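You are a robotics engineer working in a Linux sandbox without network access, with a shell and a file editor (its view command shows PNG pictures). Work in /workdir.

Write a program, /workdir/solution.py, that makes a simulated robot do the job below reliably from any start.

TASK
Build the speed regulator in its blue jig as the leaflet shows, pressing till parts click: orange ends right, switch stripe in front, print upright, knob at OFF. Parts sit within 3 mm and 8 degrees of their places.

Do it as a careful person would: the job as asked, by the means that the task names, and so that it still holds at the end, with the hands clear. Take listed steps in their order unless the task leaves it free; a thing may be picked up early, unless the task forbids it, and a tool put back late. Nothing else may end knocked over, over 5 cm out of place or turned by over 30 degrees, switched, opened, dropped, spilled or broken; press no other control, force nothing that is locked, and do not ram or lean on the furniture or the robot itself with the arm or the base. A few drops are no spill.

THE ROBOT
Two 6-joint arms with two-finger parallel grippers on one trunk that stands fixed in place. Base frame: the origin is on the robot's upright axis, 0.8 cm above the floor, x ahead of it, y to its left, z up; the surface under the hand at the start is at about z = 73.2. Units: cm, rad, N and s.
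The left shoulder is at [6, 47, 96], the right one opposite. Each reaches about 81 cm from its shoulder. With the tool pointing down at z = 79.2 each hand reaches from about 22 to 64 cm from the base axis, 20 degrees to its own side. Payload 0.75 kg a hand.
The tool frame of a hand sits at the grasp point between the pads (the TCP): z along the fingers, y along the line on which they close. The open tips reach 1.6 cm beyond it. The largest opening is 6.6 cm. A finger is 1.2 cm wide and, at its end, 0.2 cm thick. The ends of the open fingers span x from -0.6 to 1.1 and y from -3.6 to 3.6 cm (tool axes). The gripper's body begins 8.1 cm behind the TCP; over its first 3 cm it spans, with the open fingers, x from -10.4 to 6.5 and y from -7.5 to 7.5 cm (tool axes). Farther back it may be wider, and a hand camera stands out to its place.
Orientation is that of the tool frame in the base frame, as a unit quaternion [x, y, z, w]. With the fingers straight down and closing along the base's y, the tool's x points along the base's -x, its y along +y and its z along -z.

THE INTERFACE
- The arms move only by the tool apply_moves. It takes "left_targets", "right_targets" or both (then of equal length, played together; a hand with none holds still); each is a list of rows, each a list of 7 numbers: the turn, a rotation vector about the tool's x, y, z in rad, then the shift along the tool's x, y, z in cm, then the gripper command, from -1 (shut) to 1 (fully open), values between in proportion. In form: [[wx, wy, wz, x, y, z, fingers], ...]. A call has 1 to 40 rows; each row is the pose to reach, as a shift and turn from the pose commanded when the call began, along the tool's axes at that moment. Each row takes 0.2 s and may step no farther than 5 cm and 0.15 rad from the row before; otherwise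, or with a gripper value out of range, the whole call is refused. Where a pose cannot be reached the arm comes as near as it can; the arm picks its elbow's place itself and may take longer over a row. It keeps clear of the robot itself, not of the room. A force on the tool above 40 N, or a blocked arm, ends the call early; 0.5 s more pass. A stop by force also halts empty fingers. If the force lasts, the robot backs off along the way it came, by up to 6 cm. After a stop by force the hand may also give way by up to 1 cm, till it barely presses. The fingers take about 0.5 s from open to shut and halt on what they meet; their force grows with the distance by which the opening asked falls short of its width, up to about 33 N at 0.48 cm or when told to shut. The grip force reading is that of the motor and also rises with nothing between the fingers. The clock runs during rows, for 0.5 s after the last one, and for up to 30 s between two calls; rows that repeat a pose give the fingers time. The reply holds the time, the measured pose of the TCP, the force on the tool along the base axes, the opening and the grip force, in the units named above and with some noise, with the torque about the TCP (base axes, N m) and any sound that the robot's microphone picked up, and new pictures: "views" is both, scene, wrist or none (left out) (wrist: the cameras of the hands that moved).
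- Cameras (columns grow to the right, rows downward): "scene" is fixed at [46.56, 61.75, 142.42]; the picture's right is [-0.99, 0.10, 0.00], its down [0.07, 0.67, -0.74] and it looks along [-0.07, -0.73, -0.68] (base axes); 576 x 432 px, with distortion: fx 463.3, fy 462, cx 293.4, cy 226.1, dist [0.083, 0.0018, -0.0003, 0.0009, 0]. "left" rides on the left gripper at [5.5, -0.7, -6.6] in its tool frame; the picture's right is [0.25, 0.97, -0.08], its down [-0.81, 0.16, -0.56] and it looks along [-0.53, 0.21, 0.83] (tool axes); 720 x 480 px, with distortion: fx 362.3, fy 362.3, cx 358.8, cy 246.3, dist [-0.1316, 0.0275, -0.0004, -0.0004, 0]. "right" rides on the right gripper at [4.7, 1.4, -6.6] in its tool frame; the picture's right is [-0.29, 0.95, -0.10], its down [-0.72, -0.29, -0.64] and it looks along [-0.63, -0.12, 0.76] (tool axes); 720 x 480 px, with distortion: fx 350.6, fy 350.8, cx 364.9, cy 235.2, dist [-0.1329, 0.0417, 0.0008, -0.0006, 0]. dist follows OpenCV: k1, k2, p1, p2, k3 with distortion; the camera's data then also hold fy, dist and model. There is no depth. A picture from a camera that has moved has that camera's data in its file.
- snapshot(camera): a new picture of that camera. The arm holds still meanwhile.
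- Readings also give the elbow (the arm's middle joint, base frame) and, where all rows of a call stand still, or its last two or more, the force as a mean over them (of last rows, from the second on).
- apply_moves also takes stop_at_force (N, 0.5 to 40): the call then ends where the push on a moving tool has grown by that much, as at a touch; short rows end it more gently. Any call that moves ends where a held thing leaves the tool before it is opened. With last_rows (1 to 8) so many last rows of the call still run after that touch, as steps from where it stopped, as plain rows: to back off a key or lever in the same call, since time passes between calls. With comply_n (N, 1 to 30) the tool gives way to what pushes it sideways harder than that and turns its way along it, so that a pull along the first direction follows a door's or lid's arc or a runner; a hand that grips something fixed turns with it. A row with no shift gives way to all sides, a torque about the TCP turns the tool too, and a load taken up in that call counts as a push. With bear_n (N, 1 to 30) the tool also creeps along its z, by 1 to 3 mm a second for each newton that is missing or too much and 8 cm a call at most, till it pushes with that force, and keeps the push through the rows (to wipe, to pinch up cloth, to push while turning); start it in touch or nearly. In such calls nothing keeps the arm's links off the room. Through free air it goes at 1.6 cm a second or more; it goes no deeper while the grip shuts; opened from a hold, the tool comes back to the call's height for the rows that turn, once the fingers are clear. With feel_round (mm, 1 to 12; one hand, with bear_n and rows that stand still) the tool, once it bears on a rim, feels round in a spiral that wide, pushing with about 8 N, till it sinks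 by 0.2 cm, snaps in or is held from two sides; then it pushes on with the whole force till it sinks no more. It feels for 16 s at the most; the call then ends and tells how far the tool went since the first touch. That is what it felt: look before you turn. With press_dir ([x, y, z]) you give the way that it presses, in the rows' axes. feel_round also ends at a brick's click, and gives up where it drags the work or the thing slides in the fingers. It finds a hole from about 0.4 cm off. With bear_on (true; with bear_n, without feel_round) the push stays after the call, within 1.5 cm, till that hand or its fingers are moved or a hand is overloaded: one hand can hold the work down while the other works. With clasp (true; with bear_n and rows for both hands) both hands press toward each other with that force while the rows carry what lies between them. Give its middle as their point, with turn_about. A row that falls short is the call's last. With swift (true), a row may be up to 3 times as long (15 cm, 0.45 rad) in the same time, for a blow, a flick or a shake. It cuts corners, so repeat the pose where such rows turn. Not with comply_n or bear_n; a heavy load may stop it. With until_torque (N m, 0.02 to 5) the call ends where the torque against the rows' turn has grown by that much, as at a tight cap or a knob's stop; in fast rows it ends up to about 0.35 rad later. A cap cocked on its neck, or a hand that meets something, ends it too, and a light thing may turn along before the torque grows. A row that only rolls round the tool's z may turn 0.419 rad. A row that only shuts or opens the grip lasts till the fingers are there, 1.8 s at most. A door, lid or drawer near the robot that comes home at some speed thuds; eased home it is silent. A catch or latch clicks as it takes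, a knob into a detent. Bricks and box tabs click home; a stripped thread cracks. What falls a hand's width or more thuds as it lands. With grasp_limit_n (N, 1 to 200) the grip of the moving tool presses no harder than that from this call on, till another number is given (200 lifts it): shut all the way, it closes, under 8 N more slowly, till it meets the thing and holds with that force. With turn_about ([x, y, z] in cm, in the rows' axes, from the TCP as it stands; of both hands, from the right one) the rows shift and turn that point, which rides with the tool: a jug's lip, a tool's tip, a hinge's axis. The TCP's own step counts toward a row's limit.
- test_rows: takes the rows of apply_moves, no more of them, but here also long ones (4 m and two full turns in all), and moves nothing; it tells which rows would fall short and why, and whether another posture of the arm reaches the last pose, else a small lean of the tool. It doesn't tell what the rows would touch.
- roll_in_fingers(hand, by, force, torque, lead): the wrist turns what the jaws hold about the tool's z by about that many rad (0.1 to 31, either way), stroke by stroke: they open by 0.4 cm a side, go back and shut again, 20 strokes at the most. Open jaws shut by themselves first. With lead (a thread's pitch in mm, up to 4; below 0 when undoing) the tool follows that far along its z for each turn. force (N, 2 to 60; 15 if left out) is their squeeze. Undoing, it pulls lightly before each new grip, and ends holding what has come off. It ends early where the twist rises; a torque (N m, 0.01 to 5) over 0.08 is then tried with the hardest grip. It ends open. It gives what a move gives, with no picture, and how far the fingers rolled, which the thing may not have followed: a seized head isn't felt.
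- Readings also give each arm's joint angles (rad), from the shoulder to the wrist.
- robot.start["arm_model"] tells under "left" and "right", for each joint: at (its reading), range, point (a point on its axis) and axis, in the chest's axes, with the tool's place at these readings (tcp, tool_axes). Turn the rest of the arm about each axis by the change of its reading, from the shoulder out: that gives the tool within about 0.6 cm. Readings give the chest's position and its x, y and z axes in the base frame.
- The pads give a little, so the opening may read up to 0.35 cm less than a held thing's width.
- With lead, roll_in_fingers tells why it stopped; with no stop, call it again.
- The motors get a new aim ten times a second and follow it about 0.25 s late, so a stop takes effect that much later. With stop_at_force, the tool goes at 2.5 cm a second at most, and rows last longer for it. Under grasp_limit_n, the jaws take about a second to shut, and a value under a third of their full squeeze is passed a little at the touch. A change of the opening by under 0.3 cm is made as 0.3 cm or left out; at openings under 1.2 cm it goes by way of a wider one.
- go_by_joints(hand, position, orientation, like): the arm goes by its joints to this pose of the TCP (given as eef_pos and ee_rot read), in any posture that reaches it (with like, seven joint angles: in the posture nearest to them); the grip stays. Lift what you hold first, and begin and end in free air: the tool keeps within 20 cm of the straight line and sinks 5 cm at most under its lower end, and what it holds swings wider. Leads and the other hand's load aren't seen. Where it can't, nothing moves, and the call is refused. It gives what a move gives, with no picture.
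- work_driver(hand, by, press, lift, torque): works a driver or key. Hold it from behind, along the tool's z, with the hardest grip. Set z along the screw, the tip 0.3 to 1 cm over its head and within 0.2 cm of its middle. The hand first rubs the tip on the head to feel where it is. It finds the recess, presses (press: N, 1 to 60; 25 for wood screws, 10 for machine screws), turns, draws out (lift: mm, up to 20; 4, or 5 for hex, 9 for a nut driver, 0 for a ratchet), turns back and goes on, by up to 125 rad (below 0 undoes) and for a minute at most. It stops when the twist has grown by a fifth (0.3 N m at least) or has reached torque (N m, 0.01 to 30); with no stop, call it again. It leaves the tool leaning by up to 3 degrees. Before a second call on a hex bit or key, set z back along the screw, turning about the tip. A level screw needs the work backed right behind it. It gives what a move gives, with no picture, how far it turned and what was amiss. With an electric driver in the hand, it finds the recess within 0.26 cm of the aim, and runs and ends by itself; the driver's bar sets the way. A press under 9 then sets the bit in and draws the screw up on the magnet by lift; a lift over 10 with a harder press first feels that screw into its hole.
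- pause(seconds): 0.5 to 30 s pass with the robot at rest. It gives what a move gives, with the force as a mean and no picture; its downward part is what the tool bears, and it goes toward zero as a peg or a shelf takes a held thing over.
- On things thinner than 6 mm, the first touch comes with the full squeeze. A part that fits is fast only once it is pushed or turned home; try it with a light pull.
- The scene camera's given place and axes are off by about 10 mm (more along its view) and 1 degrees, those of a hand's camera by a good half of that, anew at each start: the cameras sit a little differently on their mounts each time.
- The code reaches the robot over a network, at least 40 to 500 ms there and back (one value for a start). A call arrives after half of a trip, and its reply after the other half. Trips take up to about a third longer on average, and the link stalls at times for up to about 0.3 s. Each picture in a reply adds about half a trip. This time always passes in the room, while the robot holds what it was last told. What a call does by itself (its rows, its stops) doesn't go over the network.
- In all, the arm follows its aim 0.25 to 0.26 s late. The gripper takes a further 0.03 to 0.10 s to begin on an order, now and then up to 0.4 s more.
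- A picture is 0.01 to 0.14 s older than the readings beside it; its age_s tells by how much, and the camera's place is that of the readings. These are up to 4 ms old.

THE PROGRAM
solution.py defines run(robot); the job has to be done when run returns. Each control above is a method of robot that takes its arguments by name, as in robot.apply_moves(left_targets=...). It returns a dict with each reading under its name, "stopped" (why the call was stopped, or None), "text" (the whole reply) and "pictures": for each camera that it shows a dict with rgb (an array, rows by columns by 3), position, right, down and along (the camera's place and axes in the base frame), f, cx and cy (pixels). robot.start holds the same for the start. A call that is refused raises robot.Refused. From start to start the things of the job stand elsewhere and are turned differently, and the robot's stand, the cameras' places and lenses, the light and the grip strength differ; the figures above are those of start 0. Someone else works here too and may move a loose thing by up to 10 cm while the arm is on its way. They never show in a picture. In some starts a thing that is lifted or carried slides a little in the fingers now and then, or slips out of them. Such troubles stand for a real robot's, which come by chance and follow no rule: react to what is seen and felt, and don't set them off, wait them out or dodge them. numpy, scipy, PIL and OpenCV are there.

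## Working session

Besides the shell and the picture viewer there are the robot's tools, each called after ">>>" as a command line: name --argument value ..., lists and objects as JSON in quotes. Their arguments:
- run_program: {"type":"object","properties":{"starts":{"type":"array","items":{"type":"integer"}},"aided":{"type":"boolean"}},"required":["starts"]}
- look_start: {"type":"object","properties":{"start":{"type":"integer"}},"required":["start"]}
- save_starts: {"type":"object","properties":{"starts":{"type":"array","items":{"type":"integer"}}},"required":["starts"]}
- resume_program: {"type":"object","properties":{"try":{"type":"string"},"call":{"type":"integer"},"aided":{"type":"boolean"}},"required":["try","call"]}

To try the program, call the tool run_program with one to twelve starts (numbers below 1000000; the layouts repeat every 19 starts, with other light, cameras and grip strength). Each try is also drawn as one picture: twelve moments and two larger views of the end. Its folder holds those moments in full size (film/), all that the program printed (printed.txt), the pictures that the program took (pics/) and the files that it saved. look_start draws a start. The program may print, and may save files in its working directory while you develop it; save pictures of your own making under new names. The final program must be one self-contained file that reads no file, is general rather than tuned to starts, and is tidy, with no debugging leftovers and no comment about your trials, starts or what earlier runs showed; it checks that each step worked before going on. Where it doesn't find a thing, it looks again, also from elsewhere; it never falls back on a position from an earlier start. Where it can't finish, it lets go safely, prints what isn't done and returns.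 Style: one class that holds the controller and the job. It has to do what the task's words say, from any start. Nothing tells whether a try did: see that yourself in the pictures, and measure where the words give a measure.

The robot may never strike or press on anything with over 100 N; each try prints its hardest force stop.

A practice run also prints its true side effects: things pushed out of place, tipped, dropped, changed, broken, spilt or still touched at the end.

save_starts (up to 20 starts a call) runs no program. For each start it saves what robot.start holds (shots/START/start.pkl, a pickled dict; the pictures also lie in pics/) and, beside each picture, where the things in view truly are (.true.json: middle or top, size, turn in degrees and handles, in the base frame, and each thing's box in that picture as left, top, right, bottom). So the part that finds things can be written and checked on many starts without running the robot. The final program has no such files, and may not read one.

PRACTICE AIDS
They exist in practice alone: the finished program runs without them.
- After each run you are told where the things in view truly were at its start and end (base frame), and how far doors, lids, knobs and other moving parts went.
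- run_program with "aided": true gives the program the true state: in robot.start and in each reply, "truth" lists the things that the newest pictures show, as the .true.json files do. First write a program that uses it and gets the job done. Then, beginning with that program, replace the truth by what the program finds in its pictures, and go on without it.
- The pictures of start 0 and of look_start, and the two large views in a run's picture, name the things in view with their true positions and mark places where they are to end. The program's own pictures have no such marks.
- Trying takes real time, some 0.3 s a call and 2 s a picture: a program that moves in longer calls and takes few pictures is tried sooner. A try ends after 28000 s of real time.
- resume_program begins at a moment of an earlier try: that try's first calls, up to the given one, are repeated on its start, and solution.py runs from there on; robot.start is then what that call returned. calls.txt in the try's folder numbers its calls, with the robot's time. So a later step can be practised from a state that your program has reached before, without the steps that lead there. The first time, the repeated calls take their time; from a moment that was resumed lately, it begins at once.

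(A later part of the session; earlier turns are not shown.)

```bash
cd /workdir && cat src/d_vision.py src/e_arm.py
```

```text
# ---------------------------------------------------------------- fitting shapes to pictures

# Log colour as brightness and two hue axes; shading is less certain than hue, so it counts less.
TONE_AXES = np.array([[0.33, 0.34, 0.33], [0.9, -0.9, 0.0], [0.5, 0.5, -1.0]], np.float32)


def tone(rgb):
    return np.log(np.asarray(rgb, np.float32) + 25) @ TONE_AXES.T


def as_view(picture):
    rgb = np.asarray(picture["rgb"])[..., :3].astype(np.float32)
    given = np.eye(4)
    given[:3, :3] = Rotation.from_matrix(
        np.array([picture["right"], picture["down"], picture["along"]]).T).as_matrix()
    given[:3, 3] = picture["position"]
    view = Record(rgb=rgb, given=given, blurred={}, size=np.array(rgb.shape[1::-1]),
                  f=np.array([picture["f"], picture.get("fy", picture["f"])]),
                  centre=np.array([picture["cx"], picture["cy"]]),
                  dist=np.array(picture.get("dist", np.zeros(5)), float))
    view.ground = table_tone(view)
    return view


def blurred(view, sigma):
    if sigma not in view.blurred:
        view.blurred[sigma] = cv2.GaussianBlur(view.rgb, (0, 0), sigma)
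    return view.blurred[sigma]


def pixels(view, rays):
    """Pixels of rays (x / z, y / z in the camera's frame)."""
    k1, k2, p1, p2, k3 = view.dist
    x, y = rays[..., 0], rays[..., 1]
    r = np.minimum(x * x + y * y, 3.0)
    return np.stack([x * k + 2 * p1 * x * y + p2 * (r + 2 * x * x),
                     y * k + p1 * (r + 2 * y * y) + 2 * p2 * x * y], -1) * view.f + view.centre


def rays_at(view, uv):
    uv = np.asarray(uv, float)
    rays = (uv - view.centre) / view.f
    for _ in range(12):
        rays = rays + (uv - pixels(view, rays)) / view.f
    return rays


def rays_to(points):
    return points[..., :2] / np.maximum(points[..., 2:], 0.05)


def in_picture(view, rays, margin=3):
    uv = pixels(view, rays)
    return ((uv > margin) & (uv < view.size - 1 - margin)).all(-1)


def colours_at(view, rays, sigma=0.5):
    uv = pixels(view, rays).astype(np.float32)
    flat = uv.reshape(len(uv), -1, 2)
    return cv2.remap(blurred(view, sigma), flat, None, cv2.INTER_LINEAR,
                     borderMode=cv2.BORDER_REPLICATE).reshape(*uv.shape[:-1], 3)


def smooth_terms(rays):
    x, y = rays[..., 0], rays[..., 1]
    return np.stack([1 + 0 * x, x, y, x * x, x * y, y * y], -1).astype(np.float32)


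def table_tone(view):
    """The bare table's tone, which varies smoothly over a picture, as factors of smooth_terms."""
    rays = rays_at(view, np.stack(np.meshgrid(*(np.arange(6, n, 12) for n in view.size)), -1))
    tones, terms = tone(colours_at(view, rays, 2.0)).reshape(-1, 3), smooth_terms(rays).reshape(-1, 6)
    factors = np.zeros((6, 3), np.float32)
    factors[0] = tone(TABLE)
    factors[0] = np.median([factors[0], *tones[(np.abs(tones - factors[0]) < (0.45, 0.16, 0.25)).all(1)]], axis=0)
    tones, level, factors = tones - factors[0], factors, 0 * factors
    for reach in (0.25, 0.18, 0.12, 0.1):
        bare = norm((tones - terms @ factors) * (1, 2, 2)) < reach
        factors = np.linalg.solve(terms[bare].T @ terms[bare] + 3 * np.eye(6), terms[bare].T @ tones[bare])
    return np.float32(level + factors)


def cast(rays, bodies):
    """The first body and face that each ray meets; bodies are (shape, pose in the camera)."""
    depth = np.full(len(rays), np.inf)
    owner, face = np.full(len(rays), -1), np.zeros(len(rays), int)
    x, y = rays.T
    lines = np.stack([x, y, np.ones(len(rays))])
    for b, (form, T) in enumerate(bodies):
        normals = form.planes[:, :3] @ T[:3, :3].T
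        offsets = form.planes[:, 3] + normals @ T[:3, 3]
        seen = rays_to(carry(T, form.corners))
        low = np.minimum.reduceat(seen, form.corner_at[:-1])
        high = np.maximum.reduceat(seen, form.corner_at[:-1])
        near = (x >= low[:, :1]) & (x <= high[:, :1]) & (y >= low[:, 1:]) & (y <= high[:, 1:])
        for k in np.flatnonzero(near.any(1)):
            i = np.flatnonzero(near[k])
            own = slice(form.face_at[k], form.face_at[k + 1])
            slope = normals[own] @ lines[:, i] + 1e-15
            t = offsets[own, None] / slope
            entries = np.where(slope < 0, t, -np.inf)
            enter = entries.max(0)
            hit = (enter < np.where(slope > 0, t, np.inf).min(0)) & (enter > 0) & (enter < depth[i])
            i = i[hit]
            depth[i], owner[i], face[i] = enter[hit], b, own.start + entries[:, hit].argmax(0)
    return owner, face


def shades(owner, face, bodies, up, ground):
    """Expected colour of what rays meet: faces look the darker the less they face upward."""
    colour = np.tile(np.array(ground, float), (len(owner), 1))
    for b, (form, T) in enumerate(bodies):
        f = face[owner == b]
        aside = 1 - np.maximum(form.planes[f, :3] @ (T[:3, :3].T @ up), -0.2)
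        colour[owner == b] = form.colours[f] * (1 - aside[:, None] * (0.42, 0.39, 0.43))
    return colour


def outline(view, form, T, others=(), spacing=3.0, most=900):
    """Points on the visible edges of a shape, with the colour step expected across each."""
    f = view.f[0]
    eye = inv(T)[:3, 3]
    normals = form.planes[:, :3]
    facing = normals @ eye > form.planes[:, 3]
    a, b, left, right = form.edges.T
    creased = form.creases & ((normals[left] * normals[right]).sum(1) < 0.88)
    rim = facing[left] != facing[right]
    ahead = carry(T, form.corners)
    seen = rays_to(ahead)
    length = norm(seen[a] - seen[b]) * f * (rim | (creased & facing[left]))
    length *= np.minimum(ahead[a, 2], ahead[b, 2]) > 0.5
    total = np.cumsum(length)
    spacing = max(spacing, total[-1] / (2 * most))
    marks = np.arange(spacing / 2, total[-1], spacing)
    e = np.searchsorted(total, marks)
    back = (total[e] - marks) / length[e]
    za, zb = ahead[a[e], 2], ahead[b[e], 2]
    back = back * zb / (back * zb + (1 - back) * za)
    span = form.corners[b[e]] - form.corners[a[e]]
    points = form.corners[b[e]] - back[:, None] * span
    sheer = unit(np.cross(points - eye, span))
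    across = unit((sheer @ T[:3, :3].T)[:, :2])
    rays = rays_to(carry(T, points))
    bodies = [(form, T), *others]
    probes = np.array([-0.3, 0.3, -1.3, 1.3, -4.0, 4.0]) / f
    owner, face = cast((rays + probes[:, None, None] * across).reshape(-1, 2), bodies)
    tones = tone(shades(owner, face, bodies, view.up, TABLE)).reshape(6, -1, 3)
    owner, face = owner.reshape(6, -1), face.reshape(6, -1)
    step = (tones[1] + 2 * tones[3] - tones[0] - 2 * tones[2]) / 3
    own = (owner[:2] == 0) & ((face[:2] == left[e]) | (face[:2] == right[e]))
    wide = (face[0] == face[4]) & (face[1] == face[5])
    vague = own.all(0) & wide & (norm(step) < 0.15)
    grazed = ((owner[4] > 0) & (owner[4] != owner[0])) | ((owner[5] > 0) & (owner[5] != owner[1]))
    keep = own.any(0) & ~grazed & (vague | (norm(step) >= 0.15)) & in_picture(view, rays)
    step[vague] = (0.2, 0, 0)
    corner = normals[left[e]] + normals[right[e]]
    out = np.where(rim[e, None], sheer * np.sign((sheer * corner).sum(1))[:, None], unit(corner))
    points = points + form.rounding[e, None] * (out - corner)
    return Record(points=points[keep], across=across[keep], step=step[keep], vague=vague[keep],
                  edge=e[keep], back=back[keep], bend=(out - corner)[keep], spacing=spacing,
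                  wide=(owner[4] != owner[5])[keep] | wide[keep])


def likeness(seen, step, vague):
    """How well colour steps that are seen agree with the expected ones, from 0 to 1."""
    size = norm(step)[:, None]
    along = np.einsum("nkc,nc->nk", seen, step) / size
    along = np.where(vague[:, None], np.abs(along), np.maximum(along, 0))
    return (along / (norm(seen) + 0.02)) ** 3 * np.minimum(along / (0.4 * size), 1)


def edge_offsets(view, line, rays, reach):
    """For each outline point: how far (px) the best matching edge lies across it, and how good it is."""
    pitch = 0.5 if reach <= 4 else 1.0 if reach <= 10 else 2.0
    half = int(reach / pitch) + 3
    t = np.arange(-half, half + 1) * pitch
    along = line.across[:, ::-1] * (1, -1)
    grid = (t[:, None, None] * line.across[:, None, None]
            + np.array([-1.2, 0, 1.2])[:, None] * along[:, None, None])
    rgb = colours_at(view, rays[:, None, None] + grid / view.f[0], pitch).mean(2)
    tones = tone(rgb)
    wide = np.pad(tones, ((0, 0), (1, 1), (0, 0)), "edge")
    quality = likeness(wide[:, 6:] - wide[:, :-6], line.step, line.vague)[:, 1:-1]
    slope = norm(rgb[:, 4:] - rgb[:, :-4])
    before, here, after = slope[:, :-2], slope[:, 1:-1], slope[:, 2:]
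    quality = quality * ((here >= before) & (here > after))
    t = t[3:-3]
    best = (quality * np.sqrt(here) * np.exp(-(t / reach) ** 2)).argmax(1)
    i = np.arange(len(rays)), best
    nudge = 0.5 * (after[i] - before[i]) / np.maximum(2 * here[i] - before[i] - after[i], 1e-6)
    return t[best] + np.clip(nudge, -0.5, 0.5) * pitch, quality[i]


def edge_errors(view, line, T, targets):
    """Distances (px) of outline points from their edges, and their change with a motion of the shape."""
    ahead = carry(T, line.points)
    rays = rays_to(ahead)
    pull = np.column_stack([line.across, -(line.across * rays).sum(1)]) * view.f[0] / ahead[:, 2:]
    pull = pull @ T[:3, :3]
    return ((rays - targets) * line.across).sum(1) * view.f[0], np.hstack([np.cross(line.points, pull), pull])


def refine(view, form, T, prior, others=(), reaches=(8, 5, 3, 2, 2), anchor=None):
    """Fits a shape's pose in the camera to the picture's edges, starting from T.

    prior is the information matrix of the belief that the pose is anchor (T if left out).
    The result holds the pose, the picture's own information and the share of edges found."""
    anchor = T if anchor is None else anchor
    fit = Record(T=T, info=np.zeros((6, 6)), push=np.zeros(6), score=0.0, length=0.0)
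    line = drawn = None
    for reach in reaches:
        if line is None or np.abs(rays_to(carry(T, line.points)) - drawn).max() * view.f[0] > 1.5:
            line = outline(view, form, T, others, most=900 if reach <= 4 else 400)
            drawn = rays_to(carry(T, line.points))
        if len(line.points) < 8:
            return Record(T=T, info=np.zeros((6, 6)), push=np.zeros(6), score=0.0, length=0.0)
        rays = rays_to(carry(T, line.points))
        offsets, quality = edge_offsets(view, line, rays, reach)
        targets = rays + offsets[:, None] * line.across / view.f[0]
        trust = quality / (0.25 + 0.06 * np.bincount(line.edge)[line.edge]) * np.where(line.vague, 0.15, 1)
        for width in np.maximum(reach * np.array([0.8, 0.5, 0.3, 0.25]), 0.9):
            errors, J = edge_errors(view, line, T, targets)
            weights = trust / (1 + (errors / width) ** 2) ** 2 / width ** 2
            fit.info, fit.push = J.T @ (weights[:, None] * J), J.T @ (weights * errors)
            change = -np.linalg.solve(fit.info + prior, fit.push + prior @ to_six(inv(anchor) @ T))
            T = T @ to_pose(change)
            fit.push = fit.push + fit.info @ change
        found = np.minimum(quality * 1.5, 1) * np.exp(-(errors / 1.5) ** 2)
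        fit.T, fit.length, fit.line, fit.targets, fit.weights = T, len(found) * line.spacing, line, targets, weights
        fit.score = float(np.average(found, weights=np.minimum(norm(line.step), 0.6)))
    return fit


def evidence(fit, radius):
    """What a fit tells, given the pictures' own faults: errors root @ motion + bias of unit spread.

    Depth comes from the apparent size alone, so it is the least sure, and the more so for small things."""
    ray = np.append(np.zeros(3), inv(fit.T)[:3, 3]) * (0.002 + 0.025 / radius)
    floor = np.linalg.inv(certainty(0.02 / radius, 0.012)) + np.outer(ray, ray)
    blunt = np.linalg.inv(np.eye(6) + fit.info @ floor / 2) / 2
    values, vectors = np.linalg.eigh(blunt @ fit.info)
    values = np.sqrt(np.maximum(values, 1e-6))
    return values[:, None] * vectors.T, vectors.T @ blunt @ fit.push / values


def shifts(view, form, T, reach, others=(), count=2):
    """The best few placements of a shape within reach (px) of T in the picture, as (score, pose)."""
    line = outline(view, form, T, others, most=160)
    if len(line.points) < 8:
        return []
    extent = np.ptp(rays_to(carry(T, line.points)), axis=0).max() * view.f[0]
    pitch = 1.0 if extent < 40 and reach < 15 else 2.0 if extent < 130 and reach < 50 else 4.0
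    ticks = np.arange(-int(reach / pitch), int(reach / pitch) + 1) * pitch / view.f[0]
    moves = np.stack(np.meshgrid(ticks, ticks), -1).reshape(-1, 2)
    rays = rays_to(carry(T, line.points))[:, None] + moves
    side = line.across[:, None] * (0.5 + pitch) / view.f[0]
    seen = tone(colours_at(view, rays + side, pitch / 2)) - tone(colours_at(view, rays - side, pitch / 2))
    scores = np.average(likeness(seen, line.step, line.vague), axis=0,
                        weights=np.minimum(norm(line.step), 0.6) * (0.3 + line.wide))
    table = scores.reshape(len(ticks), -1)
    peaks = np.flatnonzero(table == cv2.dilate(table, np.ones((5, 5))))
    depth = carry(T, line.points)[:, 2].mean()
    return [(scores[k], slide(*moves[k] * depth) @ T) for k in peaks[np.argsort(-scores[peaks])[:count]]]


# ---------------------------------------------------------------- arm geometry

JOINTS = [0, 1, 3, 4, 5, 6]             # the readings list a seventh joint that is fixed
LINK_MASSES = np.array([0.0, 0.79, 0.32, 0.41, 0.12, 0.6])
STIFFNESS = np.array([160, 265, 380, 50, 100, 50.0])            # N m / rad
FRICTION = np.array([2.5, 6.8, 7.5, 3.5, 4.5, 4.0]) / 1000      # rad
LOAD_FRICTION = np.array([0, 1.8, 0, 0, 0, 0]) / 1000           # rad / N m
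DROOP = np.array([0, 2.2, 1.0, 0, 8.0, 0]) / 1000               # rad / N m


def arm_geometry(start, hand):
    model = start["arm_model"][hand]
    points = np.array(model["point"]) + (0, 0, round(start["chest position"][2], 1))
    low, high = np.array(model["range"])[JOINTS].T
    return Record(shoulder=points[1], side=np.sign(model["axis"][0][2]), low=low, high=high,
                  upper=np.hypot(30, 6), crook=np.arctan2(6, 30), fore=30.0,
                  hand=norm(np.subtract(model["tcp"], model["point"][5])))


def forward(geo, q):
    """The tool's pose, and a point on and the direction of each joint's axis."""
    s = geo.side
    links = (geo.shoulder, (0, 0, 0), (0, 0, geo.upper), (geo.fore, 0, 0), (0, 0, 0), (0, 0, 0))
    turns = (s * q[0], q[1] + geo.crook, q[2] - geo.crook - np.pi / 2, s * q[3], q[4], s * q[5])
    R, at = np.eye(3), np.zeros(3)
    points, axes = np.zeros((6, 3)), np.zeros((6, 3))
    for j, (k, sign) in enumerate(((2, s), (1, 1), (1, 1), (0, s), (1, 1), (0, s))):
        points[j] = at = at + R @ links[j]
        axes[j] = sign * R[:, k]
        u, v, c, d = (k + 1) % 3, (k + 2) % 3, np.cos(turns[j]), np.sin(turns[j])
        R[:, u], R[:, v] = c * R[:, u] + d * R[:, v], c * R[:, v] - d * R[:, u]
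    T = np.eye(4)
    T[:3] = np.column_stack([-R[:, 2], R[:, 1], R[:, 0], at + geo.hand * R[:, 0]])
    return T, points, axes


def backward(geo, T):
    """Joint angles for one tool pose or a stack of them (elbow up, wrist bent down)."""
    s = geo.side
    x, y, z = (T[..., :3, k] for k in range(3))
    wrist = T[..., :3, 3] - geo.hand * z - geo.shoulder
    d = np.clip(norm(wrist), 5, geo.upper + geo.fore)
    heading = np.arctan2(wrist[..., 1], wrist[..., 0])
    slant = np.arctan2(norm(wrist[..., :2]), wrist[..., 2])
    upper = slant - np.arccos(np.clip((geo.upper ** 2 + d * d - geo.fore ** 2) / (2 * geo.upper * d), -1, 1))
    fore = slant + np.arccos(np.clip((geo.fore ** 2 + d * d - geo.upper ** 2) / (2 * geo.fore * d), -1, 1))
    e1 = np.stack([np.sin(fore) * np.cos(heading), np.sin(fore) * np.sin(heading), np.cos(fore)], -1)
    e2 = np.stack([-np.sin(heading), np.cos(heading), 0 * heading], -1)
    e3 = np.cross(e1, e2)
    return np.stack([s * heading, upper - geo.crook, fore - upper + geo.crook,
                     s * np.arctan2((z * e2).sum(-1), -(z * e3).sum(-1)),
                     np.arccos(np.clip((z * e1).sum(-1), -1, 1)),
                     s * np.arctan2((y * e1).sum(-1), -(x * e1).sum(-1))], -1)


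def weight_torques(T, points, axes):
    """Torque (N m) that the arm's own weight puts on each joint."""
    centres = np.array([points[0], 0.33 * points[1] + 0.67 * points[2], 0.65 * points[2] + 0.35 * points[3],
                        0.17 * points[2] + 0.83 * points[3], *carry(T, [(0, 0, -15.3), (-1, 0, -9)])])
    moments = np.cumsum((LINK_MASSES[:, None] * centres)[::-1], 0)[::-1]
    moments -= np.cumsum(LINK_MASSES[::-1])[::-1, None] * points
    return -0.0981 * (axes[:, 0] * moments[:, 1] - axes[:, 1] * moments[:, 0])


def read_joints(geo, reply, hand):
    """Joint angles, sharpened beyond their rounding by the readings of the tool and the elbow."""
    q = np.array(reply[hand + "_joint angles"])[JOINTS]
    T, points, axes = forward(geo, q)
    turn = Rotation.from_quat(reply[hand + "_ee_rot"]) * Rotation.from_matrix(T[:3, :3].T)
    elbow = np.cross(axes, points[2] - points).T * (1, 1, 0, 0, 0, 0)
    A = np.vstack([np.eye(6) / 1e-3, np.cross(axes, T[:3, 3] - points).T / 0.005, elbow / 0.012, axes.T / 7e-4])
    b = np.concatenate([np.zeros(6), (reply[hand + "_eef_pos"] - T[:3, 3]) / 0.005,
                        (reply[hand + "_elbow"] - points[2]) / 0.012, turn.as_rotvec() / 7e-4])
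    return q + np.linalg.lstsq(A, b, rcond=None)[0]


def trailing(geo, q, way):
    """By how much each joint's aim has to lead it, from its weight and its friction, when it goes that way."""
    torques = weight_torques(*forward(geo, q))
    return way * (FRICTION + LOAD_FRICTION * np.abs(torques)) - DROOP * torques


def joint_room(geo, q):
    """The least distance (rad) of the joints from their stops and from a straight elbow or wrist."""
    low = np.maximum(geo.low, (-9, -9, 0.35, -2, 0.2, -9))
    high = np.minimum(geo.high, (9, 9, 2.6, 2, 2.1, 9))
    return np.minimum(q - low, high - q).min(-1) - 0.02


def joint_steps(geo, start, end):
    """Joint angles up to end, in steps that a row may take."""
    for count in itertools.count(1):
        steps = [start + (end - start) * k / count for k in range(count + 1)]
        poses = [forward(geo, q)[0] for q in steps]
        changes = np.array([to_six(inv(a) @ b) for a, b in zip(poses, poses[1:])])
        if norm(changes[:, :3]).max() < 0.14 and norm(changes[:, 3:]).max() < 4.5:
            return steps[1:]
```

```bash
cd /workdir && cat src/f_find.py src/g_plan.py src/l_consts.py src/m_class.py src/n_map.py
```

```text
# ---------------------------------------------------------------- finding things in a picture
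# Here a view also holds camera (its pose in the base frame) and blinds (the bodies that only hide others).

BENCH = np.stack(np.meshgrid(np.arange(22, 80, 0.3), np.arange(-56, 56, 0.3), [0.0]), -1)[:, :, 0]


def backdrop(view, rays, blur, known):
    """For a grid of rays: the tone against the table's, its square beyond what known things explain,
    and whether the blinds leave them free."""
    seen = tone(colours_at(view, rays, blur)) - smooth_terms(np.clip(rays, -1.5, 1.5)) @ view.ground
    bodies = [*view.blinds, *known]
    inside = in_picture(view, rays) & (norm(rays) < 1.7)
    owner, face = cast(rays[inside], bodies)
    rest, free = seen.copy(), inside.copy()
    rest[inside] -= tone(shades(owner, face, bodies, view.up, TABLE)) - tone(TABLE)
    free[inside] = (owner < 0) | (owner >= len(view.blinds))
    return seen, np.square(rest).sum(-1), cv2.erode(np.float32(free), np.ones((3, 3)))


def stencil(view, form, T, rays, others=()):
    """How a shape should look along a grid of rays: its tones, where it is, and a rim round that."""
    bodies = [(form, T), *others]
    owner, face = cast(rays.reshape(-1, 2), bodies)
    own = np.float32(owner == 0).reshape(rays.shape[:2])
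    tones = (tone(shades(owner, face, bodies, view.up, TABLE)) - tone(TABLE)).reshape(*own.shape, 3)
    return tones * own[..., None], own, cv2.dilate(own, np.ones((7, 7))) - own


def blur_for(pixels_apart):
    return 0.5 if pixels_apart < 1.6 else 1.0 if pixels_apart < 3.2 else 2.0


def spots(view, thing, level, known, count):
    """The likeliest places of a thing on the bench: its colours there and not round about."""
    points = BENCH + (0, 0, level + 1)
    seen, rest, free = backdrop(view, rays_to(carry(inv(view.camera), points)), 1.0, known)
    free *= unit(view.camera[:3, 3] - points)[..., 2] > 0.5
    colours = np.unique(thing.form.colours, axis=0) if thing.name in ("board", "switch") else thing.form.colours[:1]
    off = np.min([np.square(seen - tone(0.85 * c) + tone(TABLE)).sum(-1) for c in colours], 0)
    alike, clutter = np.maximum((rest - off) / (rest + off + 0.01), 0), np.clip(rest / 0.05 - 0.5, 0, 1)

    def total(values, size):
        return cv2.boxFilter(values * free, -1, (int(size / 0.6) * 2 + 1,) * 2, normalize=False)

    width, inner = np.sqrt(thing.size[0] * thing.size[1]), 2 * thing.radius + 1.5
    score = (total(alike, width) / (int(width / 0.6) * 2 + 1) ** 2
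             - 0.7 * (total(clutter, inner + 4) - total(clutter, inner) + 10)
             / (total(1, inner + 4) - total(1, inner) + 10))
    peaks = np.flatnonzero((score == cv2.dilate(score, np.ones((int(width / 0.3) * 2 + 5,) * 2))) & (score > 0.05))
    return points.reshape(-1, 3)[peaks[np.argsort(-score.ravel()[peaks])[:count]]]


def resting(form, face, heading, place):
    """The pose of a shape that lies on that face, turned to heading, with its middle over place."""
    T = spin(z=heading) @ face
    corners = carry(T, form.corners)
    middle = carry(T, form.solids[0].corners.mean(0))
    return slide(*(place - (middle[0], middle[1], corners[:, 2].min()))) @ T


def placements(view, thing, spot, poses, known):
    """Slides each of the poses (base frame) about over the spot; the best of each as (score, pose)."""
    pitch = max(thing.radius, 0.8 * thing.height) / 15
    ticks = np.arange(-31, 32) * pitch
    points = spot + np.stack(np.meshgrid(ticks, ticks, [0.0]), -1)[:, :, 0]
    eye = inv(view.camera)
    rays = rays_to(carry(eye, points))
    seen, rest, free = backdrop(view, rays, blur_for(pitch * view.f[0] / norm(carry(eye, spot))), known)
    layers = np.dstack([seen * free[..., None], (rest - np.square(seen).sum(-1)) * free])
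    found = []
    for W in poses:
        tones, own, rim = stencil(view, thing.form, eye @ W, rays[8:-8, 8:-8])
        gain = (cv2.matchTemplate(layers, np.dstack([2 * tones, own]), cv2.TM_CCORR)
                - cv2.matchTemplate(free, np.square(tones).sum(-1), cv2.TM_CCORR))
        score = gain / (cv2.matchTemplate(rest * free, own + rim, cv2.TM_CCORR) + 0.1 * np.square(tones).sum() + 1e-3)
        i, j = np.unravel_index(score.argmax(), score.shape)
        found.append((score[i, j], slide((j - 8) * pitch, (i - 8) * pitch) @ W))
    return found


def rays_over(view, form, T, count):
    """A grid of rays that covers a shape, and the blur that suits it."""
    seen = rays_to(carry(T, form.corners))
    low, high = np.clip(seen.min(0), -1.4, 1.3), np.clip(seen.max(0), -1.3, 1.4)
    pitch = np.sqrt(np.prod(high - low)) / count
    ticks = [np.arange(a - 3 * pitch, b + 3 * pitch, pitch) for a, b in zip(low, high)]
    return np.stack(np.meshgrid(*ticks), -1), blur_for(pitch * view.f[0])


def agreement(view, form, T, known):
    """The share of what is unexplained in and round a shape's outline that the shape explains,
    and the share of the shape that is in sight."""
    rays, blur = rays_over(view, form, T, 30)
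    seen, rest, free = backdrop(view, rays, blur, known)
    whole = stencil(view, form, T, rays)[1].sum()
    tones, own, rim = stencil(view, form, T, rays, known)
    gain = ((rest - np.square(seen - tones).sum(-1)) * own * free).sum()
    return gain / ((rest * (own + rim) * free).sum() + 1e-3), (own * free).sum() / max(whole, 1)


def best_turn(view, form, T, turns, known=()):
    """Of turns that leave the outline the same, the one whose markings match, and by how much it wins."""
    rays, blur = rays_over(view, form, T, 60)
    seen, _, free = backdrop(view, rays, blur, ())
    drawn = [stencil(view, form, T @ turn, rays, known) for turn in turns]
    inside = (cv2.erode(np.min([own for _, own, _ in drawn], 0), np.ones((3, 3))) * free) > 0
    if inside.sum() < 50:
        return turns[0], 0.0
    looks = np.array([cv2.GaussianBlur(tones, (0, 0), 0.7)[inside] for tones, _, _ in drawn])
    errors = seen[inside] - looks
    errors = np.square(errors - np.median(errors, axis=(0, 1))).sum((1, 2))
    best = errors.argmin()
    apart = np.square(looks - looks[best]).sum((1, 2))
    rivals = apart >= 0.6 * apart.max()
    return turns[best], ((errors - errors[best]) / (apart + 0.5))[rivals].min()


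def unmoved(view, earlier, form, T):
    """Whether the print and edges within a shape at T show where they did in an earlier picture."""
    rays = rays_over(view, form, T, 80)[0]
    rays = rays[cv2.erode(stencil(view, form, T, rays, view.blinds)[1], np.ones((5, 5))) > 0]
    around = np.array([(1, 0), (0, 1), (-1, 0), (0, -1)])

    def slopes(picture, move):
        brightness = tone(colours_at(picture, rays[:, None] + (move + around) / view.f, 0.7))[..., 0]
        return unit(np.clip(brightness[:, :2] - brightness[:, 2:], -0.3, 0.3).ravel())

    moves = np.array(list(itertools.product(np.arange(-4.2, 4.3, 0.7), repeat=2)))
    alike = np.array([slopes(view, move) for move in moves]) @ slopes(earlier, 0)
    DRIFT[:] = *moves[alike.argmax()], alike.max()
    return alike.max() > 0.3 and norm(moves[alike.argmax()]) < 1.7


DRIFT = [0, 0, 0]


def search(view, thing, level, known, faces=(np.eye(4),), count=3):
    """Fits of a thing at its likeliest places in a picture, the best first."""
    eye, others, fits = inv(view.camera), [*view.blinds, *known], []
    for spot in spots(view, thing, level, known, count):
        found = []
        for face in faces:
            span = 2 * np.pi / thing.turns if thing.small and face[2, 2] > 0.9 else 2 * np.pi
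            rises = (0, RACK_HEIGHT) if thing.name in ("backplate", "board") else (0,)
            poses = [resting(thing.form, face, heading, spot + (0, 0, rise - 1))
                     for heading in np.arange(0, span - 0.01, np.pi / (8 if thing.small else 12)) for rise in rises]
            found += sorted(placements(view, thing, spot, poses, known), key=lambda f: -f[0])[:2]
        for score, W in found:
            if score > max(0.15, 0.75 * max(s for s, _ in found)):
                reaches = (5, 3, 2, 2) if thing.small else (14, 8, 8, 5, 3, 2)
                fit = refine(view, thing.form, eye @ W, level_certainty(W, 0.05, 0.4, 2, 0.7), others, reaches)
                fit.agreement, fit.shown = agreement(view, thing.form, fit.T, known)
                fit.merit = fit.score * max(fit.agreement, 0) * min(2 * fit.shown, 1)
                fit.view, fit.W = view, view.camera @ fit.T
                fits.append(fit)
    return sorted(fits, key=lambda fit: -fit.merit)


def level_certainty(W, tilt, heading, place, height):
    """Information matrix, in its own frame, of a pose W that is known thus along the base's axes."""
    A = np.kron(np.eye(2), W[:3, :3])
    return A.T @ certainty(np.array([tilt, tilt, heading]), np.array([place, place, height])) @ A


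def find_fingers(view, opening, mount):
    """The fingers' pose in their hand's camera, which sits near mount."""
    form, told = fingers(opening), inv(mount)
    starts = sorted((s for z in np.arange(-1.5, 1.6, 0.3) for s in shifts(view, form, slide(z=z) @ told, 60, count=1)),
                    key=lambda s: -s[0])
    return max((refine(view, form, T, certainty(0.006, 0.4), reaches=(14, 8, 5, 3, 2), anchor=told)
                for _, T in starts[:2]), key=lambda fit: fit.score)


def paper_map(view):
    """The picture at a quarter of its size: 1 where it shows paper, -1 where it shows the bare table."""
    rays = rays_at(view, np.stack(np.meshgrid(*(np.arange(0, n, 4) for n in view.size)), -1))
    seen = tone(colours_at(view, rays, 2.0)) - smooth_terms(rays) @ view.ground
    paper = (seen[..., 0] > -0.25) & (np.abs(seen[..., 1] - 0.27) < 0.17) & (np.abs(seen[..., 2] - 0.1) < 0.22)
    return np.float32(paper) - (norm(seen * (1, 2, 2)) < 0.17)


def leaflet_scores(view, places, level):
    """How well a picture bears out the leaflet at each (x, y, heading): paper on it, table next to it."""
    on = [(x, 0.5 * z, z) for x in np.linspace(-20.3, 20.3, 15) for z in (0.5, 2, 5, 10)]
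    off = [(x, y, 0) for x in np.linspace(-20, 20, 15) for y in (-0.6, -2)]
    off += [(x, 0.5 * z, z) for x in (-24, -21.8, 21.8, 24) for z in (0.5, 2, 5)]
    x, y, z = np.array(on + off).T
    cos, sin = np.cos(places[:, 2:]), np.sin(places[:, 2:])
    points = np.stack([places[:, :1] + cos * x - sin * y, places[:, 1:2] + sin * x + cos * y, level + z + 0 * cos], -1)
    uv = np.float32(pixels(view, rays_to(carry(inv(view.camera), points))) / 4)
    return cv2.remap(view.paper, uv, None, cv2.INTER_LINEAR) @ np.repeat([1, -0.7], [len(on), len(off)])


def find_leaflet(views, level, near, reach):
    """The leaflet's x, y and heading within reach of near, and its score."""
    ticks = np.array(list(itertools.product(np.linspace(-1, 1, 17), repeat=3)))
    for share in (1, 0.15):
        places = near + ticks * reach * share
        scores = sum(leaflet_scores(view, places, level) for view in views) - norm(ticks)
        near = places[scores.argmax()]
    return near, scores.max()


# ---------------------------------------------------------------- holds and clearances

def hand_points(opening, camera):
    """Points on the hand in the tool frame, and the room that each needs."""
    points = []
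    for side, z in itertools.product(SIDES, (1.6, 1.25, 0.9, 0.5, 0, -0.6, -1.3, -2.1, -3)):
        a, b, c, d = np.array(finger_section(side, opening, z))
        points += [*np.linspace(a, d, 4), *np.linspace(b, c, 4)]
    bulk = [(x, side * (opening / 2 + y), -3.5) for x in (-1.8, 0, 1.8) for side in SIDES for y in (2.5, 4)]
    bulk += itertools.product(np.linspace(-10.4, 6.5, 8), np.linspace(-7.5, 7.5, 7), [-8.1])
    bulk += itertools.product((-11, 0, 7), (-7.5, 0, 7.5), [-14])
    bulk += [camera + step for step in itertools.product((-1, 1.5), (-1.5, 1.5), (-2, 0.5))]
    return np.array(points + bulk), np.repeat([0.0, 0.7], [len(points), len(bulk)])


def distances(points, obstacles, level):
    """How far points are from the table and from obstacles (shape, pose), up to 3 cm."""
    gap = np.minimum(points[..., 2] - level, 3.0)
    for form, W in obstacles:
        local = carry(inv(W), points)
        near = ((local > form.corners.min(0) - 3) & (local < form.corners.max(0) + 3)).all(-1)
        beyond = np.float32(local[near]) @ np.float32(form.planes[:, :3].T) - np.float32(form.planes[:, 3])
        gap[near] = np.minimum(gap[near], np.maximum.reduceat(beyond, form.face_at[:-1], axis=1).min(1))
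    return gap


def carry_all(poses, points):
    return np.swapaxes(poses[..., :3, :3] @ points.T + poses[..., :3, 3:], -1, -2)


def clear_of_stand(poses):
    """Whether, at these tool poses, the gripper's body keeps off the foot of the robot's stand."""
    corners = carry_all(poses, np.array([*itertools.product((-10.4, 7), (-7.5, 7.5), [-7.5]), (0, 0, 0)]))
    return ((corners[..., 0] > 19) | (corners[..., 2] > 82.5)).all(-1) & (corners[..., -1, 0] > 26)


def holds(part, W):
    """The ways to take a part that lies at W: the tool's pose in the part's frame before and after gripping."""
    found, upright = [], W[2, 2] > 0.8
    for hold, side in itertools.product(part.grips, SIDES):
        across, middle = side * W[:3, :3] @ hold.axis, carry(W, hold.middle)
        if abs(across[2]) > 0.35:
            continue
        down = unit(across * across[2] - UP)
        depth = hold.middle[2] - hold.floor if upright else middle[2] - carry(W, part.form.corners)[:, 2].min() - 0.15
        tilted = slide(*middle) @ pose(np.cross(across, down) * hold.tilt) @ slide(*-middle)
        for lean in np.radians(np.arange(-52, 53, 4)):
            along = pose(across * lean)[:3, :3] @ down
            tip = middle + 0.4 * (along - np.cos(lean) * down) + down * min(0.5, depth - 0.5 * abs(np.sin(lean)))
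            T = np.eye(4)
            T[:3, :3] = np.column_stack([np.cross(across, along), across, along])
            T[:3, 3] = tip - T[:3, :3] @ TIP
            found.append(Record(before=inv(W) @ tilted @ T, T=inv(W) @ T, width=hold.width, cost=hold.cost))
    return found


def levelled(W):
    """W without the slight tilt that only comes from measuring."""
    axis = W[:3, np.abs(W[2, :3]).argmax()]
    turn = np.cross(axis * np.sign(axis[2]), UP)
    return slide(*W[:3, 3]) @ pose(turn * (norm(turn) < 0.06)) @ slide(*-W[:3, 3]) @ W


# ---------------------------------------------------------------- the controller and the job

OPEN = 6.6
TAKING_GAP, LEAVING_GAP = 1.4, 0.9      # how much wider than a part the fingers open on the table and at a seat
SUNK = 0.29                             # a part higher than this above its seat stands on a rim
TABLE_HEIGHT = 73.8                     # a first guess; the cameras measure it
PAD = slide(*TIP) @ slide(z=-0.4)       # where the fingers bear on a part, in the tool frame
PRESS_REACH = np.array([0, 0.06, 0, 0, 0, 0])       # how far a full press aims beyond the joints' angles
RUN_UP = np.array([4, 4, 9, 5, 5, 4]) / 1000        # the least turn that takes up a joint's slack
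# Things in the order in which they are looked for, with the least merit of a find.
LEAST_MERIT = {"jig": 0.3, "cover": 0.38, "backplate": 0.33, "board": 0.18, "red capacitor": 0.42,
               "yellow capacitor": 0.42, "blue capacitor": 0.42, "knob": 0.3, "switch": 0.18}
FIELD = np.array(list(itertools.product(np.arange(27, 73, 2), np.arange(-48, 49, 2), [1.0])))


class RegulatorBuilder:
    """Keeps a map of the bench and of the arms' errors, moves the arms and builds the regulator."""

    def __init__(self, robot):
        self.robot = robot
        self.x, self.sigma, self.covariance = np.zeros(0), np.zeros(0), np.zeros((0, 0))
        self.sightings = []
        self.table = self.frame(None, slide(z=TABLE_HEIGHT), (0, 0, 0, 0, 0, 1.5))
        self.arms = [self.new_arm(hand) for hand in ("left", "right")]
        self.things = {k.name: Record(**vars(k), frame=None, state="lost", clicked=False, last_seen=(45, 0))
                       for k in (JIG, *PARTS)}
        self.jig = self.things["jig"]
        self.leaflet, self.racks, self.clicks = None, [], 0

    def new_arm(self, hand):
        start = self.robot.start
        geo = arm_geometry(start, hand)
        q = read_joints(geo, start, hand)
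        mount = inv(forward(geo, q)[0]) @ as_view(start["pictures"][hand]).given
        return Record(name=hand, geo=geo, q=q, aim=q.copy(), way=np.zeros(6), opening=OPEN,
                      width=start[hand + "_grip_width"], told_mount=mount, mount=mount, held=None, parked=False,
                      force=np.zeros(3),
                      base=self.frame(None, slide(*geo.shoulder), (0.004,) * 3 + (0.2,) * 3),
                      offsets=self.unknowns([0.04] * 6), sag=self.unknowns([0, 0.001, 0.002, 0.01, 0.01, 0.01]),
                      flange=self.unknowns([0.008] * 3 + [0.1] * 3))

    # ------------------------------------------------------------ the map: one fit over all sightings

    def unknowns(self, sigma):
        """Adds unknowns, zero for now with these standard deviations, and tells where they stand."""
        sigma = np.maximum(sigma, 1e-5)
        at = len(self.x) + np.arange(len(sigma))
        self.x, self.sigma = np.append(self.x, 0 * sigma), np.append(self.sigma, sigma)
        self.covariance = np.pad(self.covariance, (0, len(sigma)))
        self.covariance[at, at] = sigma ** 2
        return at

    def frame(self, parent, nominal, sigma):
        """An uncertain pose in its parent frame, or without a parent in the base frame."""
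        return Record(parent=parent, nominal=nominal, at=self.unknowns(sigma))

    def chain(self, frame):
        """A frame's pose, the unknowns that it rests on, and the motion that each of them gives it."""
        T, at, motions = self.chain(frame.parent) if frame.parent else (np.eye(4), frame.at[:0], np.zeros((6, 0)))
        x = self.x[frame.at]
        T = T @ frame.nominal @ slide(*x[3:])
        return T @ spin(*x[:3]), np.concatenate([at, frame.at]), np.hstack([motions, adjoint(T)])

    def tool_chain(self, arm, q, torques):
        B, at, motions = self.chain(arm.base)
        B = B @ slide(*-arm.geo.shoulder)
        T, points, axes = forward(arm.geo, q + self.x[arm.offsets] + self.x[arm.sag] * torques)
        joints = adjoint(B) @ np.vstack([axes.T, np.cross(points, axes).T])
        return (B @ T @ to_pose(self.x[arm.flange]), np.concatenate([at, arm.offsets, arm.sag, arm.flange]),
                np.hstack([motions, joints, joints * torques, adjoint(B @ T)]))

    def camera_chain(self, shot):
        T, at, motions = self.tool_chain(shot.arm, shot.q, shot.torques)
        return (T @ to_pose(self.x[shot.at]) @ shot.arm.mount, np.concatenate([at, shot.at]),
                np.hstack([motions, adjoint(T)]))

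    def seen_from(self, shot, frame, camera=None):
        """A frame's pose in a shot's camera, with its unknowns and their motions in that frame."""
        T, at, motions = self.chain(frame)
        C, camera_at, camera_motions = camera or self.camera_chain(shot)
        return inv(C) @ T, np.concatenate([at, camera_at]), adjoint(inv(T)) @ np.hstack([motions, -camera_motions])

    def where(self, thing):
        return self.tool(thing.holder) @ thing.in_hand if thing.state == "held" else self.chain(thing.frame)[0]

    def tool(self, arm):
        """Where the fingers truly are."""
        return self.tool_chain(arm, arm.q, weight_torques(*forward(arm.geo, arm.q)))[0]

    def level(self):
        return self.chain(self.table)[0][2, 3]

    def joints_for(self, arm, T):
        """Joint readings at which the fingers are truly at T (one pose or a stack)."""
        B = self.chain(arm.base)[0] @ slide(*-arm.geo.shoulder)
        q = backward(arm.geo, inv(B) @ T @ inv(to_pose(self.x[arm.flange]))) - self.x[arm.offsets]
        return q - self.x[arm.sag] * weight_torques(*forward(arm.geo, q)) if q.ndim == 1 else q

    def note(self, shot, thing, fit):
        root, bias = evidence(fit, thing.radius)
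        self.sightings.append(Record(shot=shot, frame=thing.frame, back=inv(fit.T), root=root, bias=bias, misfit=0.0))

    def solve(self, rounds=2, doubt=1.0):
        """Gauss-Newton steps on all unknowns; with doubt 1 a sighting far off counts for next to nothing."""
        for _ in range(rounds):
            H, slope, cameras = np.diag(self.sigma ** -2.0), self.x / self.sigma ** 2, {}
            for s in self.sightings:
                if id(s.shot) not in cameras:
                    cameras[id(s.shot)] = self.camera_chain(s.shot)
                T, at, motions = self.seen_from(s.shot, s.frame, cameras[id(s.shot)])
                errors, J = s.root @ to_six(s.back @ T) + s.bias, s.root @ motions
                s.misfit = errors @ errors
                weight = (1 + s.misfit / 20) ** -doubt
                H[np.ix_(at, at)] += weight * J.T @ J
                slope[at] += weight * J.T @ errors
            scale = np.outer(self.sigma, self.sigma)
            self.covariance = np.linalg.inv(H * scale) * scale
            self.x = self.x - self.covariance @ slope
```

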